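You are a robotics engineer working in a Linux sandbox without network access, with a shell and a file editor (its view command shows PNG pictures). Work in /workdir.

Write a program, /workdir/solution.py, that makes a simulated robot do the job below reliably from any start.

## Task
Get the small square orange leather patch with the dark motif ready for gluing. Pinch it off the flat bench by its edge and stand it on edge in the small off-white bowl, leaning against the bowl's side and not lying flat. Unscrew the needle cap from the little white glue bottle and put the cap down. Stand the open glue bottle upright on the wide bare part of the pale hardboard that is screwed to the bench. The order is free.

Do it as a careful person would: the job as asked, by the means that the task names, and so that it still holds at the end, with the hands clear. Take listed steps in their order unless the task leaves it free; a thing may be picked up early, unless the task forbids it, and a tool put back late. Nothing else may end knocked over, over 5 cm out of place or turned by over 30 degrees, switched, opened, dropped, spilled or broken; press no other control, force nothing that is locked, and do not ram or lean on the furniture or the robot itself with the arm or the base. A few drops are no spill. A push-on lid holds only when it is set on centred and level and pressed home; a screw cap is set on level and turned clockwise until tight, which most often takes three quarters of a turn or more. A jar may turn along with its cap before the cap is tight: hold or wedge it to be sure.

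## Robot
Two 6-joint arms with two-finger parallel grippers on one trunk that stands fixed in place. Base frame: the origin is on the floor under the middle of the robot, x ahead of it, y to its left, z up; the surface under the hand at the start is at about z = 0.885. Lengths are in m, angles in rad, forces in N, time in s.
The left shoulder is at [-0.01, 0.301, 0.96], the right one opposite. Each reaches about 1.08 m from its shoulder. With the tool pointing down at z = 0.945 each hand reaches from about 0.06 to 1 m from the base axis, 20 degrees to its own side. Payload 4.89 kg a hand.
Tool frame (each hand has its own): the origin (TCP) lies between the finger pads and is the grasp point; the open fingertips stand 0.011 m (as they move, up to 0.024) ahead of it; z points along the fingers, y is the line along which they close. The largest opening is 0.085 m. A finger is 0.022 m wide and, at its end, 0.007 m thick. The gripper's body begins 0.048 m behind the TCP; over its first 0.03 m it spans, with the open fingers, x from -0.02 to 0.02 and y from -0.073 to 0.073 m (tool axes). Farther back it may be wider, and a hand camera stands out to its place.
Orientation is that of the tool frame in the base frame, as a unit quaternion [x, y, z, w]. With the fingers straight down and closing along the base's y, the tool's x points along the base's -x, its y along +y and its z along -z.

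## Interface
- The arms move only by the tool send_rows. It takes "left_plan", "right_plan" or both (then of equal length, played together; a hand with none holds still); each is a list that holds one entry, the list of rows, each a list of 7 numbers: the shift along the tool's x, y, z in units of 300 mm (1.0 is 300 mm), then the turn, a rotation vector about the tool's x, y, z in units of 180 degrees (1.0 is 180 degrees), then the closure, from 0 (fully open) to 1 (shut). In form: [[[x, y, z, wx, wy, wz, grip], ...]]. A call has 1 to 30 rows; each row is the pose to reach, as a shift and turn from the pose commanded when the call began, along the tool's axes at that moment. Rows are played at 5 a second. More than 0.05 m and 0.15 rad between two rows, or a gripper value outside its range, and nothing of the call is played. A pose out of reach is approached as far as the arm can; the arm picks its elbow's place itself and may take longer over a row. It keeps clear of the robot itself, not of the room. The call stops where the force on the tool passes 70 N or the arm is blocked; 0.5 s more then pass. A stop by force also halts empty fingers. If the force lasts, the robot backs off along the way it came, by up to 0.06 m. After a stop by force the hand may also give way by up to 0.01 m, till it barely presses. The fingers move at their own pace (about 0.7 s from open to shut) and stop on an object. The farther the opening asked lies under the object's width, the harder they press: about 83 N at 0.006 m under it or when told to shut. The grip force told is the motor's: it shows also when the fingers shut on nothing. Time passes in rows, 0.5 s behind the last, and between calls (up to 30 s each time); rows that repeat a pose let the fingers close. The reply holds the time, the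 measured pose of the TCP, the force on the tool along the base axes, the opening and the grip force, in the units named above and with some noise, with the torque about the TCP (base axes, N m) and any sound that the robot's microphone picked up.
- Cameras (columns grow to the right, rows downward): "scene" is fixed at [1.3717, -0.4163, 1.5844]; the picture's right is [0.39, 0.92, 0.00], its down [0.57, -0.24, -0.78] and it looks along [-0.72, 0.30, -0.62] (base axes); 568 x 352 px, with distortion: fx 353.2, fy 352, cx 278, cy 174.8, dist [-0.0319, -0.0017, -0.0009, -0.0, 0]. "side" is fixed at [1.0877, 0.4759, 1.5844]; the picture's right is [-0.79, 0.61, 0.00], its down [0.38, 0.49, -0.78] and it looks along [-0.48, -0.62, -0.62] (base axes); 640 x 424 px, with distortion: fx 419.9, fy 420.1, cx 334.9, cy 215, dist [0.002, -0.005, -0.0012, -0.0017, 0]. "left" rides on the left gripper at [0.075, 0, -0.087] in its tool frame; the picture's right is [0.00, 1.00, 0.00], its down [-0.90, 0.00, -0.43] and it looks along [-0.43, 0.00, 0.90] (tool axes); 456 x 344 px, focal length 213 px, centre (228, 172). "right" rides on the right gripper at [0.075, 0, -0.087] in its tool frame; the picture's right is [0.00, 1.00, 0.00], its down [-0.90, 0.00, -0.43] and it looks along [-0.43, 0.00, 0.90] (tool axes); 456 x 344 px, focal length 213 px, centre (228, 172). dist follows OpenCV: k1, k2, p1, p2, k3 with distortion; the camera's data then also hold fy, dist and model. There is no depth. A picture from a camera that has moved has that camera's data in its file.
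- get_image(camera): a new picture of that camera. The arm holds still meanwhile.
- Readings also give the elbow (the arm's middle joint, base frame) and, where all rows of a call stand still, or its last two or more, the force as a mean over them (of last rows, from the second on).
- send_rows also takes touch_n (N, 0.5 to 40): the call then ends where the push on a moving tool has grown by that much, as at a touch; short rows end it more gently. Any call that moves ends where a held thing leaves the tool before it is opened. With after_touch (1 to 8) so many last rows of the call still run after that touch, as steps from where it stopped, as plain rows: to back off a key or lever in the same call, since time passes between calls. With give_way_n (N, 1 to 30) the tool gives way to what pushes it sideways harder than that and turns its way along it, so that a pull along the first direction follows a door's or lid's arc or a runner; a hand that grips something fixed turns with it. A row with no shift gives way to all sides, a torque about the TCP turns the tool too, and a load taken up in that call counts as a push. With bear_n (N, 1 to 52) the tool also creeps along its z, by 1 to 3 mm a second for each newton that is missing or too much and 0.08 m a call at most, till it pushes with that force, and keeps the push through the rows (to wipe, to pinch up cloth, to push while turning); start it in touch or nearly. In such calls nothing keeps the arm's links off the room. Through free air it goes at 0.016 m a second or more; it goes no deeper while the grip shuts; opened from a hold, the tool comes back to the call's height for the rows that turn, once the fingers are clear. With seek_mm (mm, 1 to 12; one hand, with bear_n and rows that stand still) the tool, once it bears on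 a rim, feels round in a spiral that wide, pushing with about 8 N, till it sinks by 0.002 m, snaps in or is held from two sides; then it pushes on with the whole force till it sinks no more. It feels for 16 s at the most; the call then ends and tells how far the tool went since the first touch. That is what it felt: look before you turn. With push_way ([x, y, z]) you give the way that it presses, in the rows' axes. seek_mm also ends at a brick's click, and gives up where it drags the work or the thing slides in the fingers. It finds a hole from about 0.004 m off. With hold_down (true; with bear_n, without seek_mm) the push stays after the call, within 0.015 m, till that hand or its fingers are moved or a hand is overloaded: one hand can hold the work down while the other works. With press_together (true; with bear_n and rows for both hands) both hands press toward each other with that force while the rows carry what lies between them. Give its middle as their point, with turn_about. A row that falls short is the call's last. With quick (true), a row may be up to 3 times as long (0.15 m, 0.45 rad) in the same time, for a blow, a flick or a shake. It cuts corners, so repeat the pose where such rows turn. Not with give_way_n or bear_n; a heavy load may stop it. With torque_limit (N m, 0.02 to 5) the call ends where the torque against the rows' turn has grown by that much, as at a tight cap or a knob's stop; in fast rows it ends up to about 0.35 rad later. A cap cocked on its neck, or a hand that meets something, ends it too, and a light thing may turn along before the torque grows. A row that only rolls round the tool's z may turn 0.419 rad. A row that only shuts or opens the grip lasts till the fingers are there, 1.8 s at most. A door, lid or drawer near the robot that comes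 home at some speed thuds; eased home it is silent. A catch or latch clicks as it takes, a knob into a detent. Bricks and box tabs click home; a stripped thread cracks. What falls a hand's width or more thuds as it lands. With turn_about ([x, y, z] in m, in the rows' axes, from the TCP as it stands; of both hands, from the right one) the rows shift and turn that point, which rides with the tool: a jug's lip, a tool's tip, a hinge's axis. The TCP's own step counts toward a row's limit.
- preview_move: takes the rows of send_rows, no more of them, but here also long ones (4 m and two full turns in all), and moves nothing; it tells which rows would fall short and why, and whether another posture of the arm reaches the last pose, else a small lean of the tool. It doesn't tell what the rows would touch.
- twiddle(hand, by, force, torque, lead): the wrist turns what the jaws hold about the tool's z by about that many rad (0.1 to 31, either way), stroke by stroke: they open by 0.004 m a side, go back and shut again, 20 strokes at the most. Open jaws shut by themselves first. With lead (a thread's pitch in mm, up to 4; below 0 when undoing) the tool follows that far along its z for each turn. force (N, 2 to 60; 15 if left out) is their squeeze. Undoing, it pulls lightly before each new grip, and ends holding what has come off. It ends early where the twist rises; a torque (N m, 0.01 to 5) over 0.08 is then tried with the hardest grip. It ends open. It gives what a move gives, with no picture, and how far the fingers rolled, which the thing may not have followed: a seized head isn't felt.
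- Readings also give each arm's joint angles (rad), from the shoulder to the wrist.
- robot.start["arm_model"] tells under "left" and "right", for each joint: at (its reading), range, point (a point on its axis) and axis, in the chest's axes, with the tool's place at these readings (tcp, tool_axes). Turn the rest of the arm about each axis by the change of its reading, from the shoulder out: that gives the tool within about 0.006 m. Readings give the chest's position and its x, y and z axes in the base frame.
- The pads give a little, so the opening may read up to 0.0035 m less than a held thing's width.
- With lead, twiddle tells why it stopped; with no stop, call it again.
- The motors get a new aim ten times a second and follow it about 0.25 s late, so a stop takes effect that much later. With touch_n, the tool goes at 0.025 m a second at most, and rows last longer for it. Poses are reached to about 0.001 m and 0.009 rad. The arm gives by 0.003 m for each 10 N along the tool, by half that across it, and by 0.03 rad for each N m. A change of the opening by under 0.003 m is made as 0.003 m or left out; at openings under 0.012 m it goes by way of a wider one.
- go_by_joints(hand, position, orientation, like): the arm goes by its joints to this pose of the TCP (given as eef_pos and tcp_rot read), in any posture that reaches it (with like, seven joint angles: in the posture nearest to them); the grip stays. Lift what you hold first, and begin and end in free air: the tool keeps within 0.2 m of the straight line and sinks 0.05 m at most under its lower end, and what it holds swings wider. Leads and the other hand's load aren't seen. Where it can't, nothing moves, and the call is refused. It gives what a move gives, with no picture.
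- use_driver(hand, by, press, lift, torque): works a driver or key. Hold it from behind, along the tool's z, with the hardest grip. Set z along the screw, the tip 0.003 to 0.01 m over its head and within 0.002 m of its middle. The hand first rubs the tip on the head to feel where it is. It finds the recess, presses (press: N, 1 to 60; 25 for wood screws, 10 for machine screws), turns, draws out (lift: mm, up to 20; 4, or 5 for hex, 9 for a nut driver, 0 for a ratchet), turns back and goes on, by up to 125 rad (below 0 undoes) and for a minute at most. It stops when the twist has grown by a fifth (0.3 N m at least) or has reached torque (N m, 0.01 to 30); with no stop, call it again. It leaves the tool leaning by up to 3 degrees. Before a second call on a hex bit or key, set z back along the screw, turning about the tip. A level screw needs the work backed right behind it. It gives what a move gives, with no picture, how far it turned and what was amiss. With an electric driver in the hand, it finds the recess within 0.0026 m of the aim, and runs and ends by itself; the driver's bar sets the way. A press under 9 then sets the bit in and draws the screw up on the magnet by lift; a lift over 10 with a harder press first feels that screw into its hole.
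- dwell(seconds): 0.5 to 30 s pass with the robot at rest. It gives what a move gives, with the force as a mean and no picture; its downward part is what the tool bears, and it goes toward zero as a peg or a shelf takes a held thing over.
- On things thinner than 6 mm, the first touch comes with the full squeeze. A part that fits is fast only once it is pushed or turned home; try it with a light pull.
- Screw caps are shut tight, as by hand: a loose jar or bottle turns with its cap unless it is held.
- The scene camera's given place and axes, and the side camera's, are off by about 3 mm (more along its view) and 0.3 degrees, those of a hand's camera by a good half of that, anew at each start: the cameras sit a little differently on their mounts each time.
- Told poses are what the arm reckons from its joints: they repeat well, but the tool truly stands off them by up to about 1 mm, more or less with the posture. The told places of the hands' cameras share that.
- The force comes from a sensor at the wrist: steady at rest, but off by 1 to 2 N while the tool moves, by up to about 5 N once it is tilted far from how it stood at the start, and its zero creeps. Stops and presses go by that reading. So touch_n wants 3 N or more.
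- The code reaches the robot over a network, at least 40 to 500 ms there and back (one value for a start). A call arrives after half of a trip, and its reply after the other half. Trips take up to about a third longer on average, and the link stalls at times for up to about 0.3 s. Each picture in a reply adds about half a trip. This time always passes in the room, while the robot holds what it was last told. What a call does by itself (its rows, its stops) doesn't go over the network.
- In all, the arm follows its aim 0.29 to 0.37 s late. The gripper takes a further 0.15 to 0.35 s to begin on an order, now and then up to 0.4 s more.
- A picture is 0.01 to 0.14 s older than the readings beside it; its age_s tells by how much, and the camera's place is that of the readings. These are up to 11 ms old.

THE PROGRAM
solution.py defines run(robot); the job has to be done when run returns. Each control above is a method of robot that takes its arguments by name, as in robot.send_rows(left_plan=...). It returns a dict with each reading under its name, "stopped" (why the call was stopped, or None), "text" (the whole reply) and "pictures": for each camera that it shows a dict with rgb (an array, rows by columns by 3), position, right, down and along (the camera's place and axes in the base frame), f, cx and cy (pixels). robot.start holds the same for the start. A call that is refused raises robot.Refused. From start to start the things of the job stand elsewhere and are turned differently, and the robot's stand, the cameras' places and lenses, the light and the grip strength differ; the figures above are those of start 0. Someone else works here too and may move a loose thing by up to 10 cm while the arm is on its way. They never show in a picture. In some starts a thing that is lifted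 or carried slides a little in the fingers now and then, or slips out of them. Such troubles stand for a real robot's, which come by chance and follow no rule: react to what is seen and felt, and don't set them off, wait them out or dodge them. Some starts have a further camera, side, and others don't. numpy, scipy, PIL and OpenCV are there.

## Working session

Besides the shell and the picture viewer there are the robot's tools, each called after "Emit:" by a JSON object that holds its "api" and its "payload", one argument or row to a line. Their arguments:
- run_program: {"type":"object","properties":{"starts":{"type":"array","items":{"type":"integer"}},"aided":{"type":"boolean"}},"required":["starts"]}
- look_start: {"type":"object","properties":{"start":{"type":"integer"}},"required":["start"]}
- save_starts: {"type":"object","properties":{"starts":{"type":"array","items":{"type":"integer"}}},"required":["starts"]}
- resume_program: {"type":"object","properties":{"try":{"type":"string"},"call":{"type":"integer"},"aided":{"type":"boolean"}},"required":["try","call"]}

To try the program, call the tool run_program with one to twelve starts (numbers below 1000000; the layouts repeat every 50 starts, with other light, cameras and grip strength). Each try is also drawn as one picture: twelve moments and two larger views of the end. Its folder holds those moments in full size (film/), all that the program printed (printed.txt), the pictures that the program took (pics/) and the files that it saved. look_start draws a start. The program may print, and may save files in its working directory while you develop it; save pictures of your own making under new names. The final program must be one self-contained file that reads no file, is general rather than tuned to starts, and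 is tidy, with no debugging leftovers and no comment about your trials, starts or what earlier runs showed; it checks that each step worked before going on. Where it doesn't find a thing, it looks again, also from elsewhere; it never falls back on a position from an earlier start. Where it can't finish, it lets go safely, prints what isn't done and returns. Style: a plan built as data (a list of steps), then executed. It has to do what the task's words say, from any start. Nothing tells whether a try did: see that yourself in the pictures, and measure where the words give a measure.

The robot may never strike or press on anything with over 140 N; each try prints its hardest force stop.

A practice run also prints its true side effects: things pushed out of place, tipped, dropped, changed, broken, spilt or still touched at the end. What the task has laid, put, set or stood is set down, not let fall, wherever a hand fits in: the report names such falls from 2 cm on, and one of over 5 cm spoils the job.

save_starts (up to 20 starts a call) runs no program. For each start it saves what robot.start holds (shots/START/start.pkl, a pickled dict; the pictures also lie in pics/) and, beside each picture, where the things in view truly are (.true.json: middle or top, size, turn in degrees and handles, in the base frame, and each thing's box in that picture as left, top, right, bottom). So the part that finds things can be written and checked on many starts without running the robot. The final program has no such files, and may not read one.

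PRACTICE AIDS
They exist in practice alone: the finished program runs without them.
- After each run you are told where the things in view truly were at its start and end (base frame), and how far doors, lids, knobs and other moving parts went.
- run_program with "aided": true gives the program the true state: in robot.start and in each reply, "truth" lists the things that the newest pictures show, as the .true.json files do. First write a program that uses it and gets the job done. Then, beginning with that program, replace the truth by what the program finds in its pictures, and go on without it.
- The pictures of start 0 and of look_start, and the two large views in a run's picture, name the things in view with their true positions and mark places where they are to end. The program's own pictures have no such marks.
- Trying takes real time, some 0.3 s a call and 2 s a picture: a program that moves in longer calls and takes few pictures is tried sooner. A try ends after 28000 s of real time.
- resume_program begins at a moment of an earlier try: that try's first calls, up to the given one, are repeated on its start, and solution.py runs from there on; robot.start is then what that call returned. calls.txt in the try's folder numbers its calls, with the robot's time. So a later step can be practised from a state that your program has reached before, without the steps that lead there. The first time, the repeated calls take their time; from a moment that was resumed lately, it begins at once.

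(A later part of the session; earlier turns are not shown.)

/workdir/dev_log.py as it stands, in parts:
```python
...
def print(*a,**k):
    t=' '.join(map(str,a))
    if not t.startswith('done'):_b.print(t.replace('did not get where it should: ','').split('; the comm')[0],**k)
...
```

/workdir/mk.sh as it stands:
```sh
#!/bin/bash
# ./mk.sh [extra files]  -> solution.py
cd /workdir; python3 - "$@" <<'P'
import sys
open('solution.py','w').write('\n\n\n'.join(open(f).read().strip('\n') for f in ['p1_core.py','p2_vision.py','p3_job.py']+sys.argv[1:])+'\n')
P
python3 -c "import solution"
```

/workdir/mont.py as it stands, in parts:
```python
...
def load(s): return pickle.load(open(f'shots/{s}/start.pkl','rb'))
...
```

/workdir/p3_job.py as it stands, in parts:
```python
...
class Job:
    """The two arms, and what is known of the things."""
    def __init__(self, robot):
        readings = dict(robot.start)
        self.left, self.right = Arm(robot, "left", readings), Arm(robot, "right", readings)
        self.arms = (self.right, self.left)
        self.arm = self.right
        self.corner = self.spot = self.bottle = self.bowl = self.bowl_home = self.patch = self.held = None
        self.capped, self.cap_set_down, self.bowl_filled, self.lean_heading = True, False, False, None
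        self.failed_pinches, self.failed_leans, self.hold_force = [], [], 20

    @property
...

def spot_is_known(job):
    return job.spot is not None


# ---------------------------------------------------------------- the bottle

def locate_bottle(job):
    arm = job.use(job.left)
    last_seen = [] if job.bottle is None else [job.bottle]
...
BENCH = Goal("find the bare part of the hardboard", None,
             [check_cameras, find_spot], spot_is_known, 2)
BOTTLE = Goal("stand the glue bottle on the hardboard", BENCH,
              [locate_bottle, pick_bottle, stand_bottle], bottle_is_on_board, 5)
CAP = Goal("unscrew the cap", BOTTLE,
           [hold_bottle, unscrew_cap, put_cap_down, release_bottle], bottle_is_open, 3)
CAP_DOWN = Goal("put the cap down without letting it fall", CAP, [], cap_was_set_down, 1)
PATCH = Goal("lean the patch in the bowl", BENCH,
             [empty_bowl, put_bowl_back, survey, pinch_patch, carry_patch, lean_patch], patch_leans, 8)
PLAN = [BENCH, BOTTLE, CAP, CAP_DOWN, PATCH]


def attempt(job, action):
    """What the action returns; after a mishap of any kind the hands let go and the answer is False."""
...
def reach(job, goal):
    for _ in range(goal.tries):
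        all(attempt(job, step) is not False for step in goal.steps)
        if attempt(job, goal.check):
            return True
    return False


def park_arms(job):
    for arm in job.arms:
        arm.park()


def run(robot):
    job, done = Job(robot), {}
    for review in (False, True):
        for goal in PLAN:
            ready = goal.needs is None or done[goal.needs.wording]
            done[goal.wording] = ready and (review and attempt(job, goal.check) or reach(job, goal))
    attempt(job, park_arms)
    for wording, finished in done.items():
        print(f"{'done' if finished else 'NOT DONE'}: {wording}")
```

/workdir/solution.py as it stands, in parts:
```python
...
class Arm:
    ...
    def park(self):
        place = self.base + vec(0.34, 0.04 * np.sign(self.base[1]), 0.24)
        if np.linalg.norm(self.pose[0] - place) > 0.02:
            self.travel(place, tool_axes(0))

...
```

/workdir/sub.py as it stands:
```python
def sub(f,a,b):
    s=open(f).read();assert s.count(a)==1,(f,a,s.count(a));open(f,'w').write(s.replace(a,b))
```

Emit:
{"api": "run_program", "payload": {
  "starts": [231,235,130,58,282,283,286,250,251,252,253,254]
}}

```text
start 231: the program ran to its end; ended at 461 s after 205 calls; force stops 0; side effects: none; picture: runs/047_start231/film.png
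truly, at the start (base frame, m): square leather patch middle [0.43, 0.144, 0.886], turned -114.0 degrees; dye dish middle [0.346, -0.34, 0.903], turned 160.0 degrees; glue bottle middle [0.938, 0.191, 0.923], turned -90.0 degrees; bare hardboard top [0.71, -0.325, 0.888], turned -90.0 degrees; leather pocket strip middle [0.703, 0.134, 0.89], turned -86.0 degrees; leather pocket strip middle [0.706, 0.125, 0.892], turned -90.0 degrees; leather pocket strip middle [0.715, 0.113, 0.894], turned -98.0 degrees; leather pocket strip middle [0.717, 0.112, 0.895], turned -98.0 degrees; rounded leather panel middle [0.696, 0.292, 0.896], turned -85.0 degrees; rounded leather panel middle [0.686, 0.306, 0.893], turned -86.0 degrees; rounded leather panel middle [0.697, 0.297, 0.894], turned -83.0 degrees; rounded leather panel middle [0.68, 0.313, 0.891], turned -89.0 degrees; grid mat middle [0.779, 0.1, 0.889], turned -90.0 degrees; rotary tool switch middle [0.641, 0.451, 0.918], slid to 0.0 (shut 0.0, open 0.007); camouflage wallet blank middle [0.728, -0.054, 0.892], turned -104.0 degrees; rotary tool middle [0.676, 0.447, 0.9], turned -6.0 degrees
truly, at the end (base frame, m): square leather patch middle [0.341, -0.367, 0.913], turned -176.0 degrees; dye dish middle [0.345, -0.343, 0.903], turned 161.0 degrees; glue bottle middle [0.641, -0.291, 0.921], turned -124.0 degrees; bare hardboard top [0.71, -0.325, 0.888], turned -90.0 degrees; lever punch ram middle [0.71, -0.575, 1.066], slid to -0.0 (shut 0.0, open 0.036); lever punch lever middle [0.738, -0.629, 1.221], turned to -0.0 degrees (shut 0.0, open 90.0); rotary tool middle [0.676, 0.447, 0.9], turned -6.0 degrees; rosette tooling stamp middle [0.675, -0.456, 0.893], turned -90.0 degrees; rounded leather panel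 middle [0.68, 0.313, 0.891], turned -89.0 degrees; rounded leather panel middle [0.686, 0.306, 0.893], turned -86.0 degrees
truly, parts that move: rotary tool switch slides from 0 (shut) to 7 (open) mm: 0 at the start, 0 to 0 on the way, 0 at the end; lever punch ram slides from 0 (shut) to 36 (open) mm: -0 at the start, -0 to -0 on the way, -0 at the end; lever punch lever turns from 0 (shut) to 90 (open) degrees: -0 at the start, -0 to -0 on the way, -0 at the end; sanding drum turns from 0 (shut) to 360 (open) degrees: 0 at the start, 0 to 0 on the way, 0 at the end
lean 77  lean 77

start 235: the program ran to its end; ended at 395 s after 204 calls; force stops 0; side effects: none; picture: runs/047_start235/film.png
truly, at the start (base frame, m): square leather patch middle [0.408, 0.06, 0.886], turned 131.0 degrees; dye dish middle [0.43, -0.072, 0.903], turned 1.0 degrees; glue bottle middle [0.988, 0.091, 0.923], turned -90.0 degrees; bare hardboard top [0.76, -0.425, 0.888], turned -90.0 degrees; rotary tool switch middle [0.691, 0.351, 0.918], slid to 0.0 (shut 0.0, open 0.007); rounded leather panel middle [0.73, 0.213, 0.891], turned -89.0 degrees; rounded leather panel middle [0.736, 0.206, 0.893], turned -86.0 degrees; rounded leather panel middle [0.745, 0.192, 0.896], turned -85.0 degrees; rounded leather panel middle [0.747, 0.197, 0.894], turned -83.0 degrees; rotary tool middle [0.726, 0.347, 0.9], turned -6.0 degrees; leather pocket strip middle [0.753, 0.034, 0.89], turned -86.0 degrees; leather pocket strip middle [0.756, 0.025, 0.892], turned -90.0 degrees; leather pocket strip middle [0.765, 0.013, 0.894], turned -98.0 degrees; leather pocket strip middle [0.767, 0.012, 0.895], turned -98.0 degrees; sanding drum middle [0.826, 0.335,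 0.9], turned to 0.0 degrees (shut 0.0, open 360.0); camouflage wallet blank middle [0.778, -0.154, 0.892], turned -104.0 degrees
truly, at the end (base frame, m): square leather patch middle [0.451, -0.09, 0.912], turned 72.0 degrees; dye dish middle [0.433, -0.074, 0.903], turned -1.0 degrees; glue bottle middle [0.687, -0.386, 0.921], turned -122.0 degrees; bare hardboard top [0.76, -0.425, 0.888], turned -90.0 degrees; rotary tool switch middle [0.691, 0.351, 0.918], slid to 0.0 (shut 0.0, open 0.007); lever punch ram middle [0.76, -0.675, 1.066], slid to -0.0 (shut 0.0, open 0.036)
truly, parts that move: rotary tool switch slides from 0 (shut) to 7 (open) mm: 0 at the start, 0 to 0 on the way, 0 at the end; sanding drum turns from 0 (shut) to 360 (open) degrees: 0 at the start, 0 to 0 on the way, 0 at the end; lever punch ram slides from 0 (shut) to 36 (open) mm: -0 at the start, -0 to -0 on the way, -0 at the end; lever punch lever turns from 0 (shut) to 90 (open) degrees: -0 at the start, -0 to -0 on the way, -0 at the end
lean 71  lean 74

start 130: the program ran to its end; ended at 385 s after 191 calls; force stops 0; side effects: none; picture: runs/047_start130/film.png
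truly, at the start (base frame, m): square leather patch middle [0.326, -0.013, 0.886], turned -8.0 degrees; dye dish middle [0.428, -0.071, 0.903], turned -98.0 degrees; glue bottle middle [0.938, 0.141, 0.923], turned -90.0 degrees; bare hardboard top [0.71, -0.375, 0.888], turned -90.0 degrees; leather pocket strip middle [0.703, 0.084, 0.89], turned -86.0 degrees; leather pocket strip middle [0.706, 0.075, 0.892], turned -90.0 degrees; leather pocket strip middle [0.715, 0.063, 0.894], turned -98.0 degrees; leather pocket strip middle [0.717, 0.062, 0.895], turned -98.0 degrees; rounded leather panel middle [0.696, 0.242, 0.896], turned -85.0 degrees; rounded leather panel middle [0.686, 0.256, 0.893], turned -86.0 degrees; rounded leather panel middle [0.68, 0.263, 0.891], turned -89.0 degrees; rounded leather panel middle [0.697, 0.247, 0.894], turned -83.0 degrees; lever punch ram middle [0.71, -0.625, 1.066], slid to -0.0 (shut 0.0, open 0.036)
truly, at the end (base frame, m): square leather patch middle [0.415, -0.094, 0.912], turned -8.0 degrees; dye dish middle [0.427, -0.074, 0.903], turned -99.0 degrees; glue bottle middle [0.636, -0.343, 0.921], turned -130.0 degrees; bare hardboard top [0.71, -0.375, 0.888], turned -90.0 degrees; lever punch ram middle [0.71, -0.625, 1.066], slid to -0.0 (shut 0.0, open 0.036); lever punch lever middle [0.738, -0.679, 1.221], turned to -0.0 degrees (shut 0.0, open 90.0); rosette tooling stamp middle [0.675, -0.506, 0.893], turned -90.0 degrees; rotary tool middle [0.676, 0.397, 0.9], turned -6.0 degrees
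truly, parts that move: lever punch ram slides from 0 (shut) to 36 (open) mm: -0 at the start, -0 to -0 on the way, -0 at the end; lever punch lever turns from 0 (shut) to 90 (open) degrees: -0 at the start, -0 to -0 on the way, -0 at the end; sanding drum turns from 0 (shut) to 360 (open) degrees: 0 at the start, 0 to 0 on the way, 0 at the end
lean 75  lean 73

start 58: the program ran to its end; ended at 418 s after 188 calls; force stops 0; side effects: none; picture: runs/047_start58/film.png
truly, at the start (base frame, m): square leather patch middle [0.345, -0.076, 0.886], turned -154.0 degrees; dye dish middle [0.383, -0.358, 0.903], turned -18.0 degrees; glue bottle middle [0.938, 0.091, 0.923], turned -90.0 degrees; bare hardboard top [0.71, -0.425, 0.888], turned -90.0 degrees; rounded leather panel middle [0.695, 0.192, 0.896], turned -85.0 degrees; rounded leather panel middle [0.686, 0.206, 0.893], turned -86.0 degrees; rounded leather panel middle [0.68, 0.213, 0.891], turned -89.0 degrees; rounded leather panel middle [0.697, 0.197, 0.894], turned -83.0 degrees; leather pocket strip middle [0.703, 0.034, 0.89], turned -86.0 degrees; leather pocket strip middle [0.706, 0.025, 0.892], turned -90.0 degrees; rotary tool switch middle [0.641, 0.351, 0.918], slid to 0.0 (shut 0.0, open 0.007); leather pocket strip middle [0.715, 0.013, 0.894], turned -98.0 degrees; leather pocket strip middle [0.717, 0.012, 0.895], turned -98.0 degrees; rotary tool middle [0.676, 0.347, 0.9], turned -6.0 degrees; grid mat middle [0.779, 0.0, 0.889], turned -90.0 degrees; sanding drum middle [0.776, 0.335, 0.9], turned to 0.0 degrees (shut 0.0, open 360.0)
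truly, at the end (base frame, m): square leather patch middle [0.386, -0.383, 0.912], turned 31.0 degrees; dye dish middle [0.383, -0.359, 0.903], turned -17.0 degrees; glue bottle middle [0.639, -0.392, 0.921], turned -126.0 degrees; bare hardboard top [0.71, -0.425, 0.888], turned -90.0 degrees; lever punch ram middle [0.71, -0.675, 1.066], slid to -0.0 (shut 0.0, open 0.036); rosette tooling stamp middle [0.675, -0.556, 0.893], turned -90.0 degrees; rotary tool middle [0.676, 0.347, 0.9], turned -6.0 degrees; lever punch lever middle [0.738, -0.729, 1.221], turned to -0.0 degrees (shut 0.0, open 90.0); needle cap middle [0.718, -0.389, 0.908], turned -126.0 degrees
truly, parts that move: rotary tool switch slides from 0 (shut) to 7 (open) mm: 0 at the start, 0 to 0 on the way, 0 at the end; sanding drum turns from 0 (shut) to 360 (open) degrees: 0 at the start, 0 to 0 on the way, 0 at the end; lever punch ram slides from 0 (shut) to 36 (open) mm: -0 at the start, -0 to -0 on the way, -0 at the end; lever punch lever turns from 0 (shut) to 90 (open) degrees: -0 at the start, -0 to -0 on the way, -0 at the end
lean 74  lean 74

start 282: the program ran to its end; ended at 462 s after 209 calls; force stops 0; side effects: none; picture: runs/047_start282/film.png
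truly, at the start (base frame, m): square leather patch middle [0.285, 0.179, 0.886], turned 69.0 degrees; dye dish middle [0.316, -0.436, 0.903], turned -128.0 degrees; glue bottle middle [0.888, 0.141, 0.923], turned -90.0 degrees; bare hardboard top [0.66, -0.375, 0.888], turned -90.0 degrees; rounded leather panel middle [0.645, 0.242, 0.896], turned -85.0 degrees; rounded leather panel middle [0.647, 0.247, 0.894], turned -83.0 degrees; leather pocket strip middle [0.653, 0.084, 0.89], turned -86.0 degrees; rounded leather panel middle [0.636, 0.256, 0.893], turned -86.0 degrees; leather pocket strip middle [0.656, 0.075, 0.892], turned -90.0 degrees; rounded leather panel middle [0.63, 0.263, 0.891], turned -89.0 degrees; rosette tooling stamp middle [0.625, -0.506, 0.893], turned -90.0 degrees; leather pocket strip middle [0.667, 0.063, 0.895], turned -98.0 degrees; leather pocket strip middle [0.665, 0.063, 0.894], turned -98.0 degrees; lever punch ram middle [0.66, -0.625, 1.066], slid to -0.0 (shut 0.0, open 0.036); grid mat middle [0.729, 0.05, 0.889], turned -90.0 degrees; rotary tool switch middle [0.591, 0.401, 0.918], slid to 0.0 (shut 0.0, open 0.007)
truly, at the end (base frame, m): square leather patch middle [0.296, -0.453, 0.912], turned -29.0 degrees; dye dish middle [0.315, -0.438, 0.903], turned -128.0 degrees; glue bottle middle [0.586, -0.342, 0.921], turned -128.0 degrees; bare hardboard top [0.66, -0.375, 0.888], turned -90.0 degrees; lever punch ram middle [0.66, -0.625, 1.066], slid to -0.0 (shut 0.0, open 0.036); lever punch lever middle [0.688, -0.679, 1.221], turned to -0.0 degrees (shut 0.0, open 90.0); rosette tooling stamp middle [0.625, -0.506, 0.893], turned -90.0 degrees; rotary tool middle [0.626, 0.397, 0.9], turned -6.0 degrees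; needle cap middle [0.667, -0.338, 0.908], turned -125.0 degrees; rounded leather panel middle [0.63, 0.263, 0.891], turned -89.0 degrees; rounded leather panel middle [0.636, 0.256, 0.893], turned -86.0 degrees; rounded leather panel middle [0.647, 0.247, 0.894], turned -83.0 degrees; rounded leather panel middle [0.645, 0.242, 0.896], turned -85.0 degrees; sanding drum middle [0.726, 0.386, 0.9], turned to 0.0 degrees (shut 0.0, open 360.0)
truly, parts that move: lever punch ram slides from 0 (shut) to 36 (open) mm: -0 at the start, -0 to -0 on the way, -0 at the end; rotary tool switch slides from 0 (shut) to 7 (open) mm: 0 at the start, 0 to 0 on the way, 0 at the end; lever punch lever turns from 0 (shut) to 90 (open) degrees: -0 at the start, -0 to -0 on the way, -0 at the end; sanding drum turns from 0 (shut) to 360 (open) degrees: 0 at the start, 0 to 0 on the way, 0 at the end
lean 72  lean 72

start 283: the program ran to its end; ended at 394 s after 194 calls; force stops 0; side effects: none; picture: runs/047_start283/film.png
truly, at the start (base frame, m): square leather patch middle [0.285, 0.153, 0.886], turned -180.0 degrees; dye dish middle [0.441, -0.127, 0.903], turned -137.0 degrees; glue bottle middle [0.938, 0.191, 0.923], turned -90.0 degrees; bare hardboard top [0.71, -0.325, 0.888], turned -90.0 degrees; rounded leather panel middle [0.68, 0.313, 0.891], turned -89.0 degrees; rounded leather panel middle [0.696, 0.292, 0.896], turned -85.0 degrees; rounded leather panel middle [0.686, 0.306, 0.893], turned -86.0 degrees; rounded leather panel middle [0.697, 0.297, 0.894], turned -83.0 degrees; rotary tool switch middle [0.641, 0.451, 0.918], slid to 0.0 (shut 0.0, open 0.007); rosette tooling stamp middle [0.675, -0.456, 0.893], turned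 -90.0 degrees; leather pocket strip middle [0.703, 0.134, 0.89], turned -86.0 degrees; camouflage wallet blank middle [0.728, -0.054, 0.892], turned -104.0 degrees; leather pocket strip middle [0.706, 0.125, 0.892], turned -90.0 degrees; rotary tool middle [0.676, 0.447, 0.9], turned -6.0 degrees; leather pocket strip middle [0.715, 0.113, 0.894], turned -98.0 degrees; leather pocket strip middle [0.717, 0.112, 0.895], turned -98.0 degrees
truly, at the end (base frame, m): square leather patch middle [0.461, -0.145, 0.912], turned 70.0 degrees; dye dish middle [0.443, -0.129, 0.903], turned -136.0 degrees; glue bottle middle [0.639, -0.288, 0.921], turned -128.0 degrees; bare hardboard top [0.71, -0.325, 0.888], turned -90.0 degrees; lever punch ram middle [0.71, -0.575, 1.066], slid to -0.0 (shut 0.0, open 0.036); rotary tool switch middle [0.641, 0.451, 0.918], slid to 0.0 (shut 0.0, open 0.007); lever punch lever middle [0.738, -0.629, 1.221], turned to -0.0 degrees (shut 0.0, open 90.0); rosette tooling stamp middle [0.675, -0.456, 0.893], turned -90.0 degrees; rotary tool middle [0.676, 0.447, 0.9], turned -6.0 degrees; rounded leather panel middle [0.68, 0.313, 0.891], turned -89.0 degrees; rounded leather panel middle [0.686, 0.306, 0.893], turned -86.0 degrees
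truly, parts that move: rotary tool switch slides from 0 (shut) to 7 (open) mm: 0 at the start, 0 to 0 on the way, 0 at the end; lever punch ram slides from 0 (shut) to 36 (open) mm: -0 at the start, -0 to -0 on the way, -0 at the end; lever punch lever turns from 0 (shut) to 90 (open) degrees: -0 at the start, -0 to -0 on the way, -0 at the end; sanding drum turns from 0 (shut) to 360 (open) degrees: 0 at the start, 0 to 0 on the way, 0 at the end
lean 75  lean 74

start 286: the program ran to its end; ended at 401 s after 189 calls; force stops 0; side effects: none; picture: runs/047_start286/film.png
truly, at the start (base frame, m): square leather patch middle [0.468, -0.15, 0.886], turned -59.0 degrees; dye dish middle [0.35, -0.364, 0.903], turned 56.0 degrees; glue bottle middle [0.988, 0.141, 0.923], turned -90.0 degrees; bare hardboard top [0.76, -0.375, 0.888], turned -90.0 degrees; lever punch ram middle [0.76, -0.625, 1.066], slid to -0.0 (shut 0.0, open 0.036); lever punch lever middle [0.788, -0.679, 1.221], turned to -0.0 degrees (shut 0.0, open 90.0); rosette tooling stamp middle [0.725, -0.506, 0.893], turned -90.0 degrees; leather pocket strip middle [0.753, 0.084, 0.89], turned -86.0 degrees; leather pocket strip middle [0.756, 0.075, 0.892], turned -90.0 degrees; leather pocket strip middle [0.765, 0.063, 0.894], turned -98.0 degrees; leather pocket strip middle [0.767, 0.062, 0.895], turned -98.0 degrees; rounded leather panel middle [0.746, 0.242, 0.896], turned -85.0 degrees; rounded leather panel middle [0.736, 0.256, 0.893], turned -86.0 degrees; rounded leather panel middle [0.73, 0.263, 0.891], turned -89.0 degrees; rounded leather panel middle [0.747, 0.247, 0.894], turned -83.0 degrees
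truly, at the end (base frame, m): square leather patch middle [0.346, -0.392, 0.913], turned -176.0 degrees; dye dish middle [0.35, -0.369, 0.903], turned 56.0 degrees; glue bottle middle [0.687, -0.34, 0.921], turned -129.0 degrees; bare hardboard top [0.76, -0.375, 0.888], turned -90.0 degrees; lever punch ram middle [0.76, -0.625, 1.066], slid to -0.0 (shut 0.0, open 0.036); lever punch lever middle [0.788, -0.679, 1.221], turned to -0.0 degrees (shut 0.0, open 90.0)
truly, parts that move: lever punch ram slides from 0 (shut) to 36 (open) mm: -0 at the start, -0 to -0 on the way, -0 at the end; lever punch lever turns from 0 (shut) to 90 (open) degrees: -0 at the start, -0 to -0 on the way, -0 at the end; sanding drum turns from 0 (shut) to 360 (open) degrees: 0 at the start, 0 to 0 on the way, 0 at the end
lean 76  lean 77

start 250: the program ran to its end; ended at 412 s after 187 calls; force stops 0; side effects: none; picture: runs/047_start250/film.png
truly, at the start (base frame, m): square leather patch middle [0.518, -0.206, 0.886], turned -45.0 degrees; dye dish middle [0.361, -0.402, 0.903], turned 79.0 degrees; glue bottle middle [0.988, 0.091, 0.923], turned -90.0 degrees; bare hardboard top [0.76, -0.425, 0.888], turned -90.0 degrees; camouflage wallet blank middle [0.778, -0.154, 0.892], turned -104.0 degrees; rosette tooling stamp middle [0.725, -0.556, 0.893], turned -90.0 degrees
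truly, at the end (base frame, m): square leather patch middle [0.358, -0.428, 0.913], turned -174.0 degrees; dye dish middle [0.361, -0.404, 0.903], turned 79.0 degrees; glue bottle middle [0.69, -0.395, 0.921], turned -127.0 degrees; bare hardboard top [0.76, -0.425, 0.888], turned -90.0 degrees; lever punch ram middle [0.76, -0.675, 1.066], slid to -0.0 (shut 0.0, open 0.036)
truly, parts that move: lever punch ram slides from 0 (shut) to 36 (open) mm: -0 at the start, -0 to -0 on the way, -0 at the end; sanding drum turns from 0 (shut) to 360 (open) degrees: 0 at the start, 0 to 0 on the way, 0 at the end; lever punch lever turns from 0 (shut) to 90 (open) degrees: -0 at the start, -0 to -0 on the way, -0 at the end
lean 76  lean 76

start 251: the program ran to its end; ended at 538 s after 211 calls; force stops 0; side effects: none; picture: runs/047_start251/film.png
truly, at the start (base frame, m): square leather patch middle [0.368, -0.161, 0.886], turned -35.0 degrees; dye dish middle [0.513, -0.044, 0.903], turned 91.0 degrees; glue bottle middle [0.988, 0.191, 0.923], turned -90.0 degrees; bare hardboard top [0.76, -0.325, 0.888], turned -90.0 degrees; rosette tooling stamp middle [0.725, -0.456, 0.893], turned -90.0 degrees; lever punch ram middle [0.76, -0.575, 1.066], slid to -0.0 (shut 0.0, open 0.036); rounded leather panel middle [0.73, 0.313, 0.891], turned -89.0 degrees; rounded leather panel middle [0.736, 0.306, 0.893], turned -86.0 degrees; rounded leather panel middle [0.746, 0.292, 0.896], turned -85.0 degrees; rotary tool switch middle [0.691, 0.451, 0.918], slid to 0.0 (shut 0.0, open 0.007); rounded leather panel middle [0.747, 0.297, 0.894], turned -83.0 degrees; camouflage wallet blank middle [0.778, -0.054, 0.892], turned -104.0 degrees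; leather pocket strip middle [0.753, 0.134, 0.89], turned -86.0 degrees; leather pocket strip middle [0.756, 0.125, 0.892], turned -90.0 degrees; leather pocket strip middle [0.765, 0.113, 0.894], turned -98.0 degrees; leather pocket strip middle [0.767, 0.112, 0.895], turned -98.0 degrees
truly, at the end (base frame, m): square leather patch middle [0.539, -0.053, 0.913], turned -94.0 degrees; dye dish middle [0.516, -0.046, 0.903], turned 92.0 degrees; glue bottle middle [0.687, -0.29, 0.921], turned -128.0 degrees; bare hardboard top [0.76, -0.325, 0.888], turned -90.0 degrees; lever punch ram middle [0.76, -0.575, 1.066], slid to -0.0 (shut 0.0, open 0.036); rotary tool switch middle [0.691, 0.451, 0.918], slid to 0.0 (shut 0.0, open 0.007); lever punch lever middle [0.788, -0.629, 1.221], turned to -0.0 degrees (shut 0.0, open 90.0); rotary tool middle [0.726, 0.447, 0.9], turned -6.0 degrees; rosette tooling stamp middle [0.725, -0.456, 0.893], turned -90.0 degrees
truly, parts that move: lever punch ram slides from 0 (shut) to 36 (open) mm: -0 at the start, -0 to -0 on the way, -0 at the end; rotary tool switch slides from 0 (shut) to 7 (open) mm: 0 at the start, 0 to 0 on the way, 0 at the end; lever punch lever turns from 0 (shut) to 90 (open) degrees: -0 at the start, -0 to -0 on the way, -0 at the end; sanding drum turns from 0 (shut) to 360 (open) degrees: 0 at the start, 0 to 0 on the way, 0 at the end
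pinch_patch: the patch stayed on the bench
lean 76  lean 77

start 252: the program ran to its end; ended at 432 s after 197 calls; force stops 0; side effects: none; picture: runs/047_start252/film.png
truly, at the start (base frame, m): square leather patch middle [0.307, 0.011, 0.886], turned 118.0 degrees; dye dish middle [0.452, -0.217, 0.903], turned -86.0 degrees; glue bottle middle [0.938, 0.141, 0.923], turned -90.0 degrees; bare hardboard top [0.71, -0.375, 0.888], turned -90.0 degrees; rosette tooling stamp middle [0.675, -0.506, 0.893], turned -90.0 degrees; camouflage wallet blank middle [0.728, -0.104, 0.892], turned -104.0 degrees; lever punch ram middle [0.71, -0.625, 1.066], slid to -0.0 (shut 0.0, open 0.036); rounded leather panel middle [0.696, 0.242, 0.896], turned -85.0 degrees; sandpaper piece middle [0.855, -0.462, 0.888], its own corners [[0.827, -0.454, 0.888], [0.849, -0.493, 0.888], [0.883, -0.468, 0.888], [0.861, -0.432, 0.888]], 100% lying open; rounded leather panel middle [0.686, 0.256, 0.893], turned -86.0 degrees; rounded leather panel middle [0.68, 0.263, 0.891], turned -89.0 degrees; leather pocket strip middle [0.703, 0.084, 0.89], turned -86.0 degrees; rounded leather panel middle [0.697, 0.247, 0.894], turned -83.0 degrees; leather pocket strip middle [0.706, 0.075, 0.892], turned -90.0 degrees; leather pocket strip middle [0.715, 0.063, 0.894], turned -98.0 degrees; leather pocket strip middle [0.717, 0.062, 0.895], turned -98.0 degrees
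truly, at the end (base frame, m): square leather patch middle [0.417, -0.254, 0.912], turned 49.0 degrees; dye dish middle [0.406, -0.233, 0.903], turned -86.0 degrees; glue bottle middle [0.64, -0.343, 0.921], turned -129.0 degrees; bare hardboard top [0.71, -0.375, 0.888], turned -90.0 degrees; rotary tool switch middle [0.641, 0.401, 0.918], slid to 0.0 (shut 0.0, open 0.007); lever punch ram middle [0.71, -0.625, 1.066], slid to -0.0 (shut 0.0, open 0.036); lever punch lever middle [0.738, -0.679, 1.221], turned to -0.0 degrees (shut 0.0, open 90.0); rotary tool middle [0.676, 0.397, 0.9], turned -6.0 degrees; rosette tooling stamp middle [0.675, -0.506, 0.893], turned -90.0 degrees
truly, parts that move: lever punch ram slides from 0 (shut) to 36 (open) mm: -0 at the start, -0 to -0 on the way, -0 at the end; rotary tool switch slides from 0 (shut) to 7 (open) mm: 0 at the start, 0 to 0 on the way, 0 at the end; lever punch lever turns from 0 (shut) to 90 (open) degrees: -0 at the start, -0 to -0 on the way, -0 at the end; sanding drum turns from 0 (shut) to 360 (open) degrees: 0 at the start, 0 to 0 on the way, 0 at the end
lean 73  lean 75

start 253: the program ran to its end; ended at 396 s after 192 calls; force stops 0; side effects: none; picture: runs/047_start253/film.png
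truly, at the start (base frame, m): square leather patch middle [0.319, -0.055, 0.886], turned -102.0 degrees; dye dish middle [0.384, -0.473, 0.903], turned -169.0 degrees; glue bottle middle [0.988, 0.141, 0.923], turned -90.0 degrees; bare hardboard top [0.76, -0.375, 0.888], turned -90.0 degrees; leather pocket strip middle [0.753, 0.084, 0.89], turned -86.0 degrees; leather pocket strip middle [0.756, 0.075, 0.892], turned -90.0 degrees
truly, at the end (base frame, m): square leather patch middle [0.397, -0.449, 0.913], turned 167.0 degrees; dye dish middle [0.385, -0.47, 0.903], turned -170.0 degrees; glue bottle middle [0.691, -0.34, 0.921], turned -130.0 degrees; bare hardboard top [0.76, -0.375, 0.888], turned -90.0 degrees; lever punch ram middle [0.76, -0.625, 1.066], slid to -0.0 (shut 0.0, open 0.036); lever punch lever middle [0.788, -0.679, 1.221], turned to -0.0 degrees (shut 0.0, open 90.0)
truly, parts that move: lever punch ram slides from 0 (shut) to 36 (open) mm: -0 at the start, -0 to -0 on the way, -0 at the end; lever punch lever turns from 0 (shut) to 90 (open) degrees: -0 at the start, -0 to -0 on the way, -0 at the end; sanding drum turns from 0 (shut) to 360 (open) degrees: 0 at the start, 0 to 0 on the way, 0 at the end; top drawer slides from 0 (shut) to 475 (open) mm: 0 at the start, 0 to 0 on the way, 0 at the end
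lean 76  lean 76

start 254: the program ran to its end; ended at 459 s after 230 calls; force stops 0; side effects: none; picture: runs/047_start254/film.png
truly, at the start (base frame, m): square leather patch middle [0.447, 0.203, 0.886], turned -54.0 degrees; dye dish middle [0.394, -0.032, 0.903], turned 35.0 degrees; glue bottle middle [0.938, 0.191, 0.923], turned -90.0 degrees; bare hardboard top [0.71, -0.325, 0.888], turned -90.0 degrees; camouflage wallet blank middle [0.728, -0.054, 0.892], turned -104.0 degrees; rosette tooling stamp middle [0.675, -0.456, 0.893], turned -90.0 degrees; rounded leather panel middle [0.68, 0.313, 0.891], turned -89.0 degrees; rounded leather panel middle [0.696, 0.292, 0.896], turned -85.0 degrees; rounded leather panel middle [0.686, 0.306, 0.893], turned -86.0 degrees; rounded leather panel middle [0.697, 0.297, 0.894], turned -83.0 degrees; lever punch ram middle [0.71, -0.575, 1.066], slid to -0.0 (shut 0.0, open 0.036); leather pocket strip middle [0.703, 0.134, 0.89], turned -86.0 degrees; rotary tool middle [0.676, 0.447, 0.9], turned -6.0 degrees; leather pocket strip middle [0.706, 0.125, 0.892], turned -90.0 degrees; leather pocket strip middle [0.715, 0.113, 0.894], turned -98.0 degrees; leather pocket strip middle [0.717, 0.112, 0.895], turned -98.0 degrees
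truly, at the end (base frame, m): square leather patch middle [0.415, -0.05, 0.913], turned -112.0 degrees; dye dish middle [0.396, -0.035, 0.903], turned 35.0 degrees; glue bottle middle [0.636, -0.286, 0.921], turned -70.0 degrees; bare hardboard top [0.71, -0.325, 0.888], turned -90.0 degrees; lever punch ram middle [0.71, -0.575, 1.066], slid to -0.0 (shut 0.0, open 0.036); lever punch lever middle [0.738, -0.629, 1.221], turned to -0.0 degrees (shut 0.0, open 90.0); rotary tool middle [0.676, 0.447, 0.9], turned -6.0 degrees; rosette tooling stamp middle [0.675, -0.456, 0.893], turned -90.0 degrees; rounded leather panel middle [0.68, 0.313, 0.891], turned -89.0 degrees; rounded leather panel middle [0.686, 0.306, 0.893], turned -86.0 degrees
truly, parts that move: lever punch ram slides from 0 (shut) to 36 (open) mm: -0 at the start, -0 to -0 on the way, -0 at the end; lever punch lever turns from 0 (shut) to 90 (open) degrees: -0 at the start, -0 to -0 on the way, -0 at the end; sanding drum turns from 0 (shut) to 360 (open) degrees: 0 at the start, 0 to 0 on the way, 0 at the end
stand_bottle: the bottle is not seen in its place in the hand
lean 76  lean 75
```

```bash
cd /workdir; cp p1_core.py v/p1_047.py; cp p2_vision.py v/p2_047.py; cp p3_job.py v/p3_047.py; python3 - <<'E'
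import json
L=json.load(open('runs/047_start252/log.json'))
for l in L:
    for f in l['found']:
        if f[0] in('find_bowl','bowl_is_at'):print(round(l['t']),l['via'][0],'tcp',[round(v,3) for v in l['p']],f[1] if not isinstance(f[1],list) else [round(v,3) for v in f[1]])
L=json.load(open('runs/047_start254/log.json'))
print([(k,round(l['t']),f[1] and [round(v,3) for v in f[1]]) for k,l in enumerate(L) if l['via'][0]=='stand_bottle' for f in l['found']])
import glob
n=0;bad=[]
for d in sorted(glob.glob('runs/04[4-7]_start*')):
    for k,l in enumerate(json.load(open(d+'/log.json'))):
        for f in l['found']:
            if f[0]=='find_held_bottle':
                n+=1
                if f[1] is None:bad.append((d[5:],k))
print(n,bad)
E
```

```text
306 lookouts tcp [0.35, -0.33, 1.279] [0.452, -0.217, 0.92]
344 hover_by_bowl tcp [0.47, -0.233, 0.999] [0.452, -0.216, 0.92]
347 lower_into_bowl tcp [0.452, -0.219, 0.986] False
349 hover_by_bowl tcp [0.47, -0.232, 1.0] [0.404, -0.228, 0.92]
353 hover_by_bowl tcp [0.416, -0.251, 1.0] [0.405, -0.229, 0.92]
356 lower_into_bowl tcp [0.404, -0.231, 0.986] True
359 lower_into_bowl tcp [0.404, -0.232, 0.947] True
373 look_into_bowl tcp [0.417, -0.251, 1.0] [0.406, -0.233, 0.92]
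424 look_into_bowl tcp [0.419, -0.254, 1.0] [0.406, -0.232, 0.92]
[(10, 62, [0.928, 0.195, 0.893]), (19, 121, [0.918, 0.2, 0.908]), (20, 125, [0.838, 0.212, 0.908]), (21, 130, [0.706, 0.212, 0.908]), (22, 135, [0.578, 0.213, 0.908]), (23, 143, [0.577, -0.002, 0.909]), (24, 151, [0.578, -0.213, 0.91]), (25, 155, [0.639, -0.289, 0.91])]
342 [('044_start117', 15)]
```

```bash
cd /workdir && python3 - <<'E'
from sub import sub
sub('p3_job.py','''        all(attempt(job, step) is not False for step in goal.steps)
''','''        for step in goal.steps:
            if attempt(job, step) is False:
                break
''')
sub('p3_job.py','''def park_arms(job):
    for arm in job.arms:
        arm.park()


def run(robot):
    job, done = Job(robot), {}
''','''def run(robot):
    """Work through the plan, then go over it once more, since a later step may have undone an earlier one."""
    job, done = Job(robot), {}
''')
sub('p3_job.py','''    attempt(job, park_arms)
''','''    for step in LEAVING:
        attempt(job, step)
''')
sub('p3_job.py','''PLAN = [BENCH, BOTTLE, CAP, CAP_DOWN, PATCH]
''','''PLAN = [BENCH, BOTTLE, CAP, CAP_DOWN, PATCH]
LEAVING = [put_bowl_back, park_arms]
''')
sub('p3_job.py','''def spot_is_known(job):
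    return job.spot is not None
''','''def spot_is_known(job):
    return job.spot is not None


def park_arms(job):
    for arm in job.arms:
        arm.park()
''')
sub('p3_job.py','''        self.capped, self.cap_set_down, self.bowl_filled, self.lean_heading = True, False, False, None
        self.failed_pinches, self.failed_leans, self.hold_force = [], [], 20
''','''        self.capped, self.cap_set_down, self.hold_force = True, False, 20
        self.bowl_filled, self.lean_heading = False, None
        self.failed_pinches, self.failed_leans = [], []
''')
E
./mk.sh; awk 'length>120' solution.py; grep -n -i 'start [0-9]\|trial\b\|debug\|truth\|open(\|json\|pickle\|TODO' solution.py; grep -n 'print(' solution.py; wc -l solution.py; tail -62 solution.py
```

```text
441:        def misses(trial):
442:            return np.concatenate([((view.project(outline(trial, view)).mean(-2) - mark[0]) * mark[1]).sum(1)
578:def mouth_is_open(view, foot):
679:    fits = merit([view], lambda _: np.array([outline(trial, _) for trial in trials]), patch_edge, 2.0)
705:    fits = merit([view], lambda _: np.array([outline(trial, _) for trial in trials]), patch_edge, 2.5)
879:    job.bottle, job.capped = foot, sum(mouth_is_open(view, foot) for view in views) < 2
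940:def bottle_is_open(job):
1295:        print(f"{action.__name__}: {trouble}")
1300:            print(f"letting go: {trouble}")
1324:        print(f"{'done' if finished else 'NOT DONE'}: {wording}")
1324 solution.py


def put_bowl_back(job):
    if job.bowl_home is not None and job.bowl is not None:
        if apart(job.bowl, job.bowl_home) > 0.02:
            shift_bowl(job, job.bowl_home)
        job.bowl_home = None


# ---------------------------------------------------------------- the plan

# A goal's steps are run, from the first one again after a mishap, until its check passes.
Goal = namedtuple("Goal", "wording needs steps check tries")

BENCH = Goal("find the bare part of the hardboard", None,
             [check_cameras, find_spot], spot_is_known, 2)
BOTTLE = Goal("stand the glue bottle on the hardboard", BENCH,
              [locate_bottle, pick_bottle, stand_bottle], bottle_is_on_board, 5)
CAP = Goal("unscrew the cap", BOTTLE,
           [hold_bottle, unscrew_cap, put_cap_down, release_bottle], bottle_is_open, 3)
CAP_DOWN = Goal("put the cap down without letting it fall", CAP, [], cap_was_set_down, 1)
PATCH = Goal("lean the patch in the bowl", BENCH,
             [empty_bowl, put_bowl_back, survey, pinch_patch, carry_patch, lean_patch], patch_leans, 8)
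PLAN = [BENCH, BOTTLE, CAP, CAP_DOWN, PATCH]
LEAVING = [put_bowl_back, park_arms]


def attempt(job, action):
    """What the action returns; after a mishap of any kind the hands let go and the answer is False."""
    try:
        return action(job)
    except Exception as trouble:
        print(f"{action.__name__}: {trouble}")
    for arm in job.arms:
        try:
            arm.let_go()
        except Trouble as trouble:
            print(f"letting go: {trouble}")
    return False


def reach(job, goal):
    for _ in range(goal.tries):
        for step in goal.steps:
            if attempt(job, step) is False:
                break
        if attempt(job, goal.check):
            return True
    return False


def run(robot):
    """Work through the plan, then go over it once more, since a later step may have undone an earlier one."""
    job, done = Job(robot), {}
    for review in (False, True):
        for goal in PLAN:
            ready = goal.needs is None or done[goal.needs.wording]
            done[goal.wording] = ready and (review and attempt(job, goal.check) or reach(job, goal))
    for step in LEAVING:
        attempt(job, step)
    for wording, finished in done.items():
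        print(f"{'done' if finished else 'NOT DONE'}: {wording}")
```

Emit:
{"api": "run_program", "payload": {
  "starts": [305,319]
}}

```text
start 305: the program ran to its end; ended at 396 s after 183 calls; force stops 0; side effects: none; picture: runs/048_start305/film.png
truly, at the start (base frame, m): square leather patch middle [0.345, -0.091, 0.886], turned 29.0 degrees; dye dish middle [0.456, -0.138, 0.903], turned -60.0 degrees; glue bottle middle [0.938, 0.141, 0.923], turned -90.0 degrees; bare hardboard top [0.71, -0.375, 0.888], turned -90.0 degrees; lever punch ram middle [0.71, -0.625, 1.066], slid to -0.0 (shut 0.0, open 0.036); rosette tooling stamp middle [0.675, -0.506, 0.893], turned -90.0 degrees; lever punch lever middle [0.738, -0.679, 1.221], turned to -0.0 degrees (shut 0.0, open 90.0); rounded leather panel middle [0.696, 0.242, 0.896], turned -85.0 degrees; rounded leather panel middle [0.686, 0.256, 0.893], turned -86.0 degrees; rounded leather panel middle [0.68, 0.263, 0.891], turned -89.0 degrees; rounded leather panel middle [0.697, 0.247, 0.894], turned -83.0 degrees; sandpaper piece middle [0.855, -0.462, 0.888], its own corners [[0.827, -0.454, 0.888], [0.849, -0.493, 0.888], [0.883, -0.468, 0.888], [0.861, -0.432, 0.888]], 100% lying open; leather pocket strip middle [0.703, 0.084, 0.89], turned -86.0 degrees; leather pocket strip middle [0.706, 0.075, 0.892], turned -90.0 degrees; leather pocket strip middle [0.715, 0.063, 0.894], turned -98.0 degrees; leather pocket strip middle [0.717, 0.062, 0.895], turned -98.0 degrees
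truly, at the end (base frame, m): square leather patch middle [0.482, -0.127, 0.913], turned -51.0 degrees; dye dish middle [0.459, -0.136, 0.903], turned -61.0 degrees; glue bottle middle [0.641, -0.343, 0.921], turned -129.0 degrees; bare hardboard top [0.71, -0.375, 0.888], turned -90.0 degrees; lever punch ram middle [0.71, -0.625, 1.066], slid to -0.0 (shut 0.0, open 0.036); lever punch lever middle [0.738, -0.679, 1.221], turned to -0.0 degrees (shut 0.0, open 90.0); rosette tooling stamp middle [0.675, -0.506, 0.893], turned -90.0 degrees; rotary tool middle [0.676, 0.397, 0.9], turned -6.0 degrees
truly, parts that move: lever punch ram slides from 0 (shut) to 36 (open) mm: -0 at the start, -0 to -0 on the way, -0 at the end; lever punch lever turns from 0 (shut) to 90 (open) degrees: -0 at the start, -0 to -0 on the way, -0 at the end; sanding drum turns from 0 (shut) to 360 (open) degrees: 0 at the start, 0 to 0 on the way, 0 at the end
done: find the bare part of the hardboard
done: stand the glue bottle on the hardboard
done: unscrew the cap
done: put the cap down without letting it fall
done: lean the patch in the bowl

start 319: the program ran to its end; ended at 454 s after 221 calls; force stops 0; side effects: none; picture: runs/048_start319/film.png
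truly, at the start (base frame, m): square leather patch middle [0.487, -0.061, 0.886], turned -84.0 degrees; dye dish middle [0.324, -0.329, 0.903], turned -106.0 degrees; glue bottle middle [0.988, 0.141, 0.923], turned -90.0 degrees; bare hardboard top [0.76, -0.375, 0.888], turned -90.0 degrees; rosette tooling stamp middle [0.725, -0.506, 0.893], turned -90.0 degrees; rounded leather panel middle [0.73, 0.263, 0.891], turned -89.0 degrees; rounded leather panel middle [0.745, 0.242, 0.896], turned -85.0 degrees; rounded leather panel middle [0.736, 0.256, 0.893], turned -86.0 degrees; leather pocket strip middle [0.753, 0.084, 0.89], turned -86.0 degrees; rounded leather panel middle [0.747, 0.247, 0.894], turned -83.0 degrees; lever punch ram middle [0.76, -0.625, 1.066], slid to -0.0 (shut 0.0, open 0.036); leather pocket strip middle [0.756, 0.075, 0.892], turned -90.0 degrees; leather pocket strip middle [0.765, 0.063, 0.894], turned -98.0 degrees; leather pocket strip middle [0.767, 0.063, 0.895], turned -98.0 degrees
truly, at the end (base frame, m): square leather patch middle [0.319, -0.355, 0.913], turned -174.0 degrees; dye dish middle [0.323, -0.332, 0.903], turned -105.0 degrees; glue bottle middle [0.69, -0.339, 0.921], turned -129.0 degrees; bare hardboard top [0.76, -0.375, 0.888], turned -90.0 degrees; lever punch ram middle [0.76, -0.625, 1.066], slid to -0.0 (shut 0.0, open 0.036); lever punch lever middle [0.788, -0.679, 1.221], turned to -0.0 degrees (shut 0.0, open 90.0)
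truly, parts that move: lever punch ram slides from 0 (shut) to 36 (open) mm: -0 at the start, -0 to -0 on the way, -0 at the end; lever punch lever turns from 0 (shut) to 90 (open) degrees: -0 at the start, -0 to -0 on the way, -0 at the end; sanding drum turns from 0 (shut) to 360 (open) degrees: 0 at the start, 0 to 0 on the way, 0 at the end
stand_bottle: the bottle is not seen in its place in the hand
done: find the bare part of the hardboard
done: stand the glue bottle on the hardboard
done: unscrew the cap
done: put the cap down without letting it fall
done: lean the patch in the bowl
```

```bash
cd /workdir && cp solution.py v/solution_048.py
```

```text
(no output)
```

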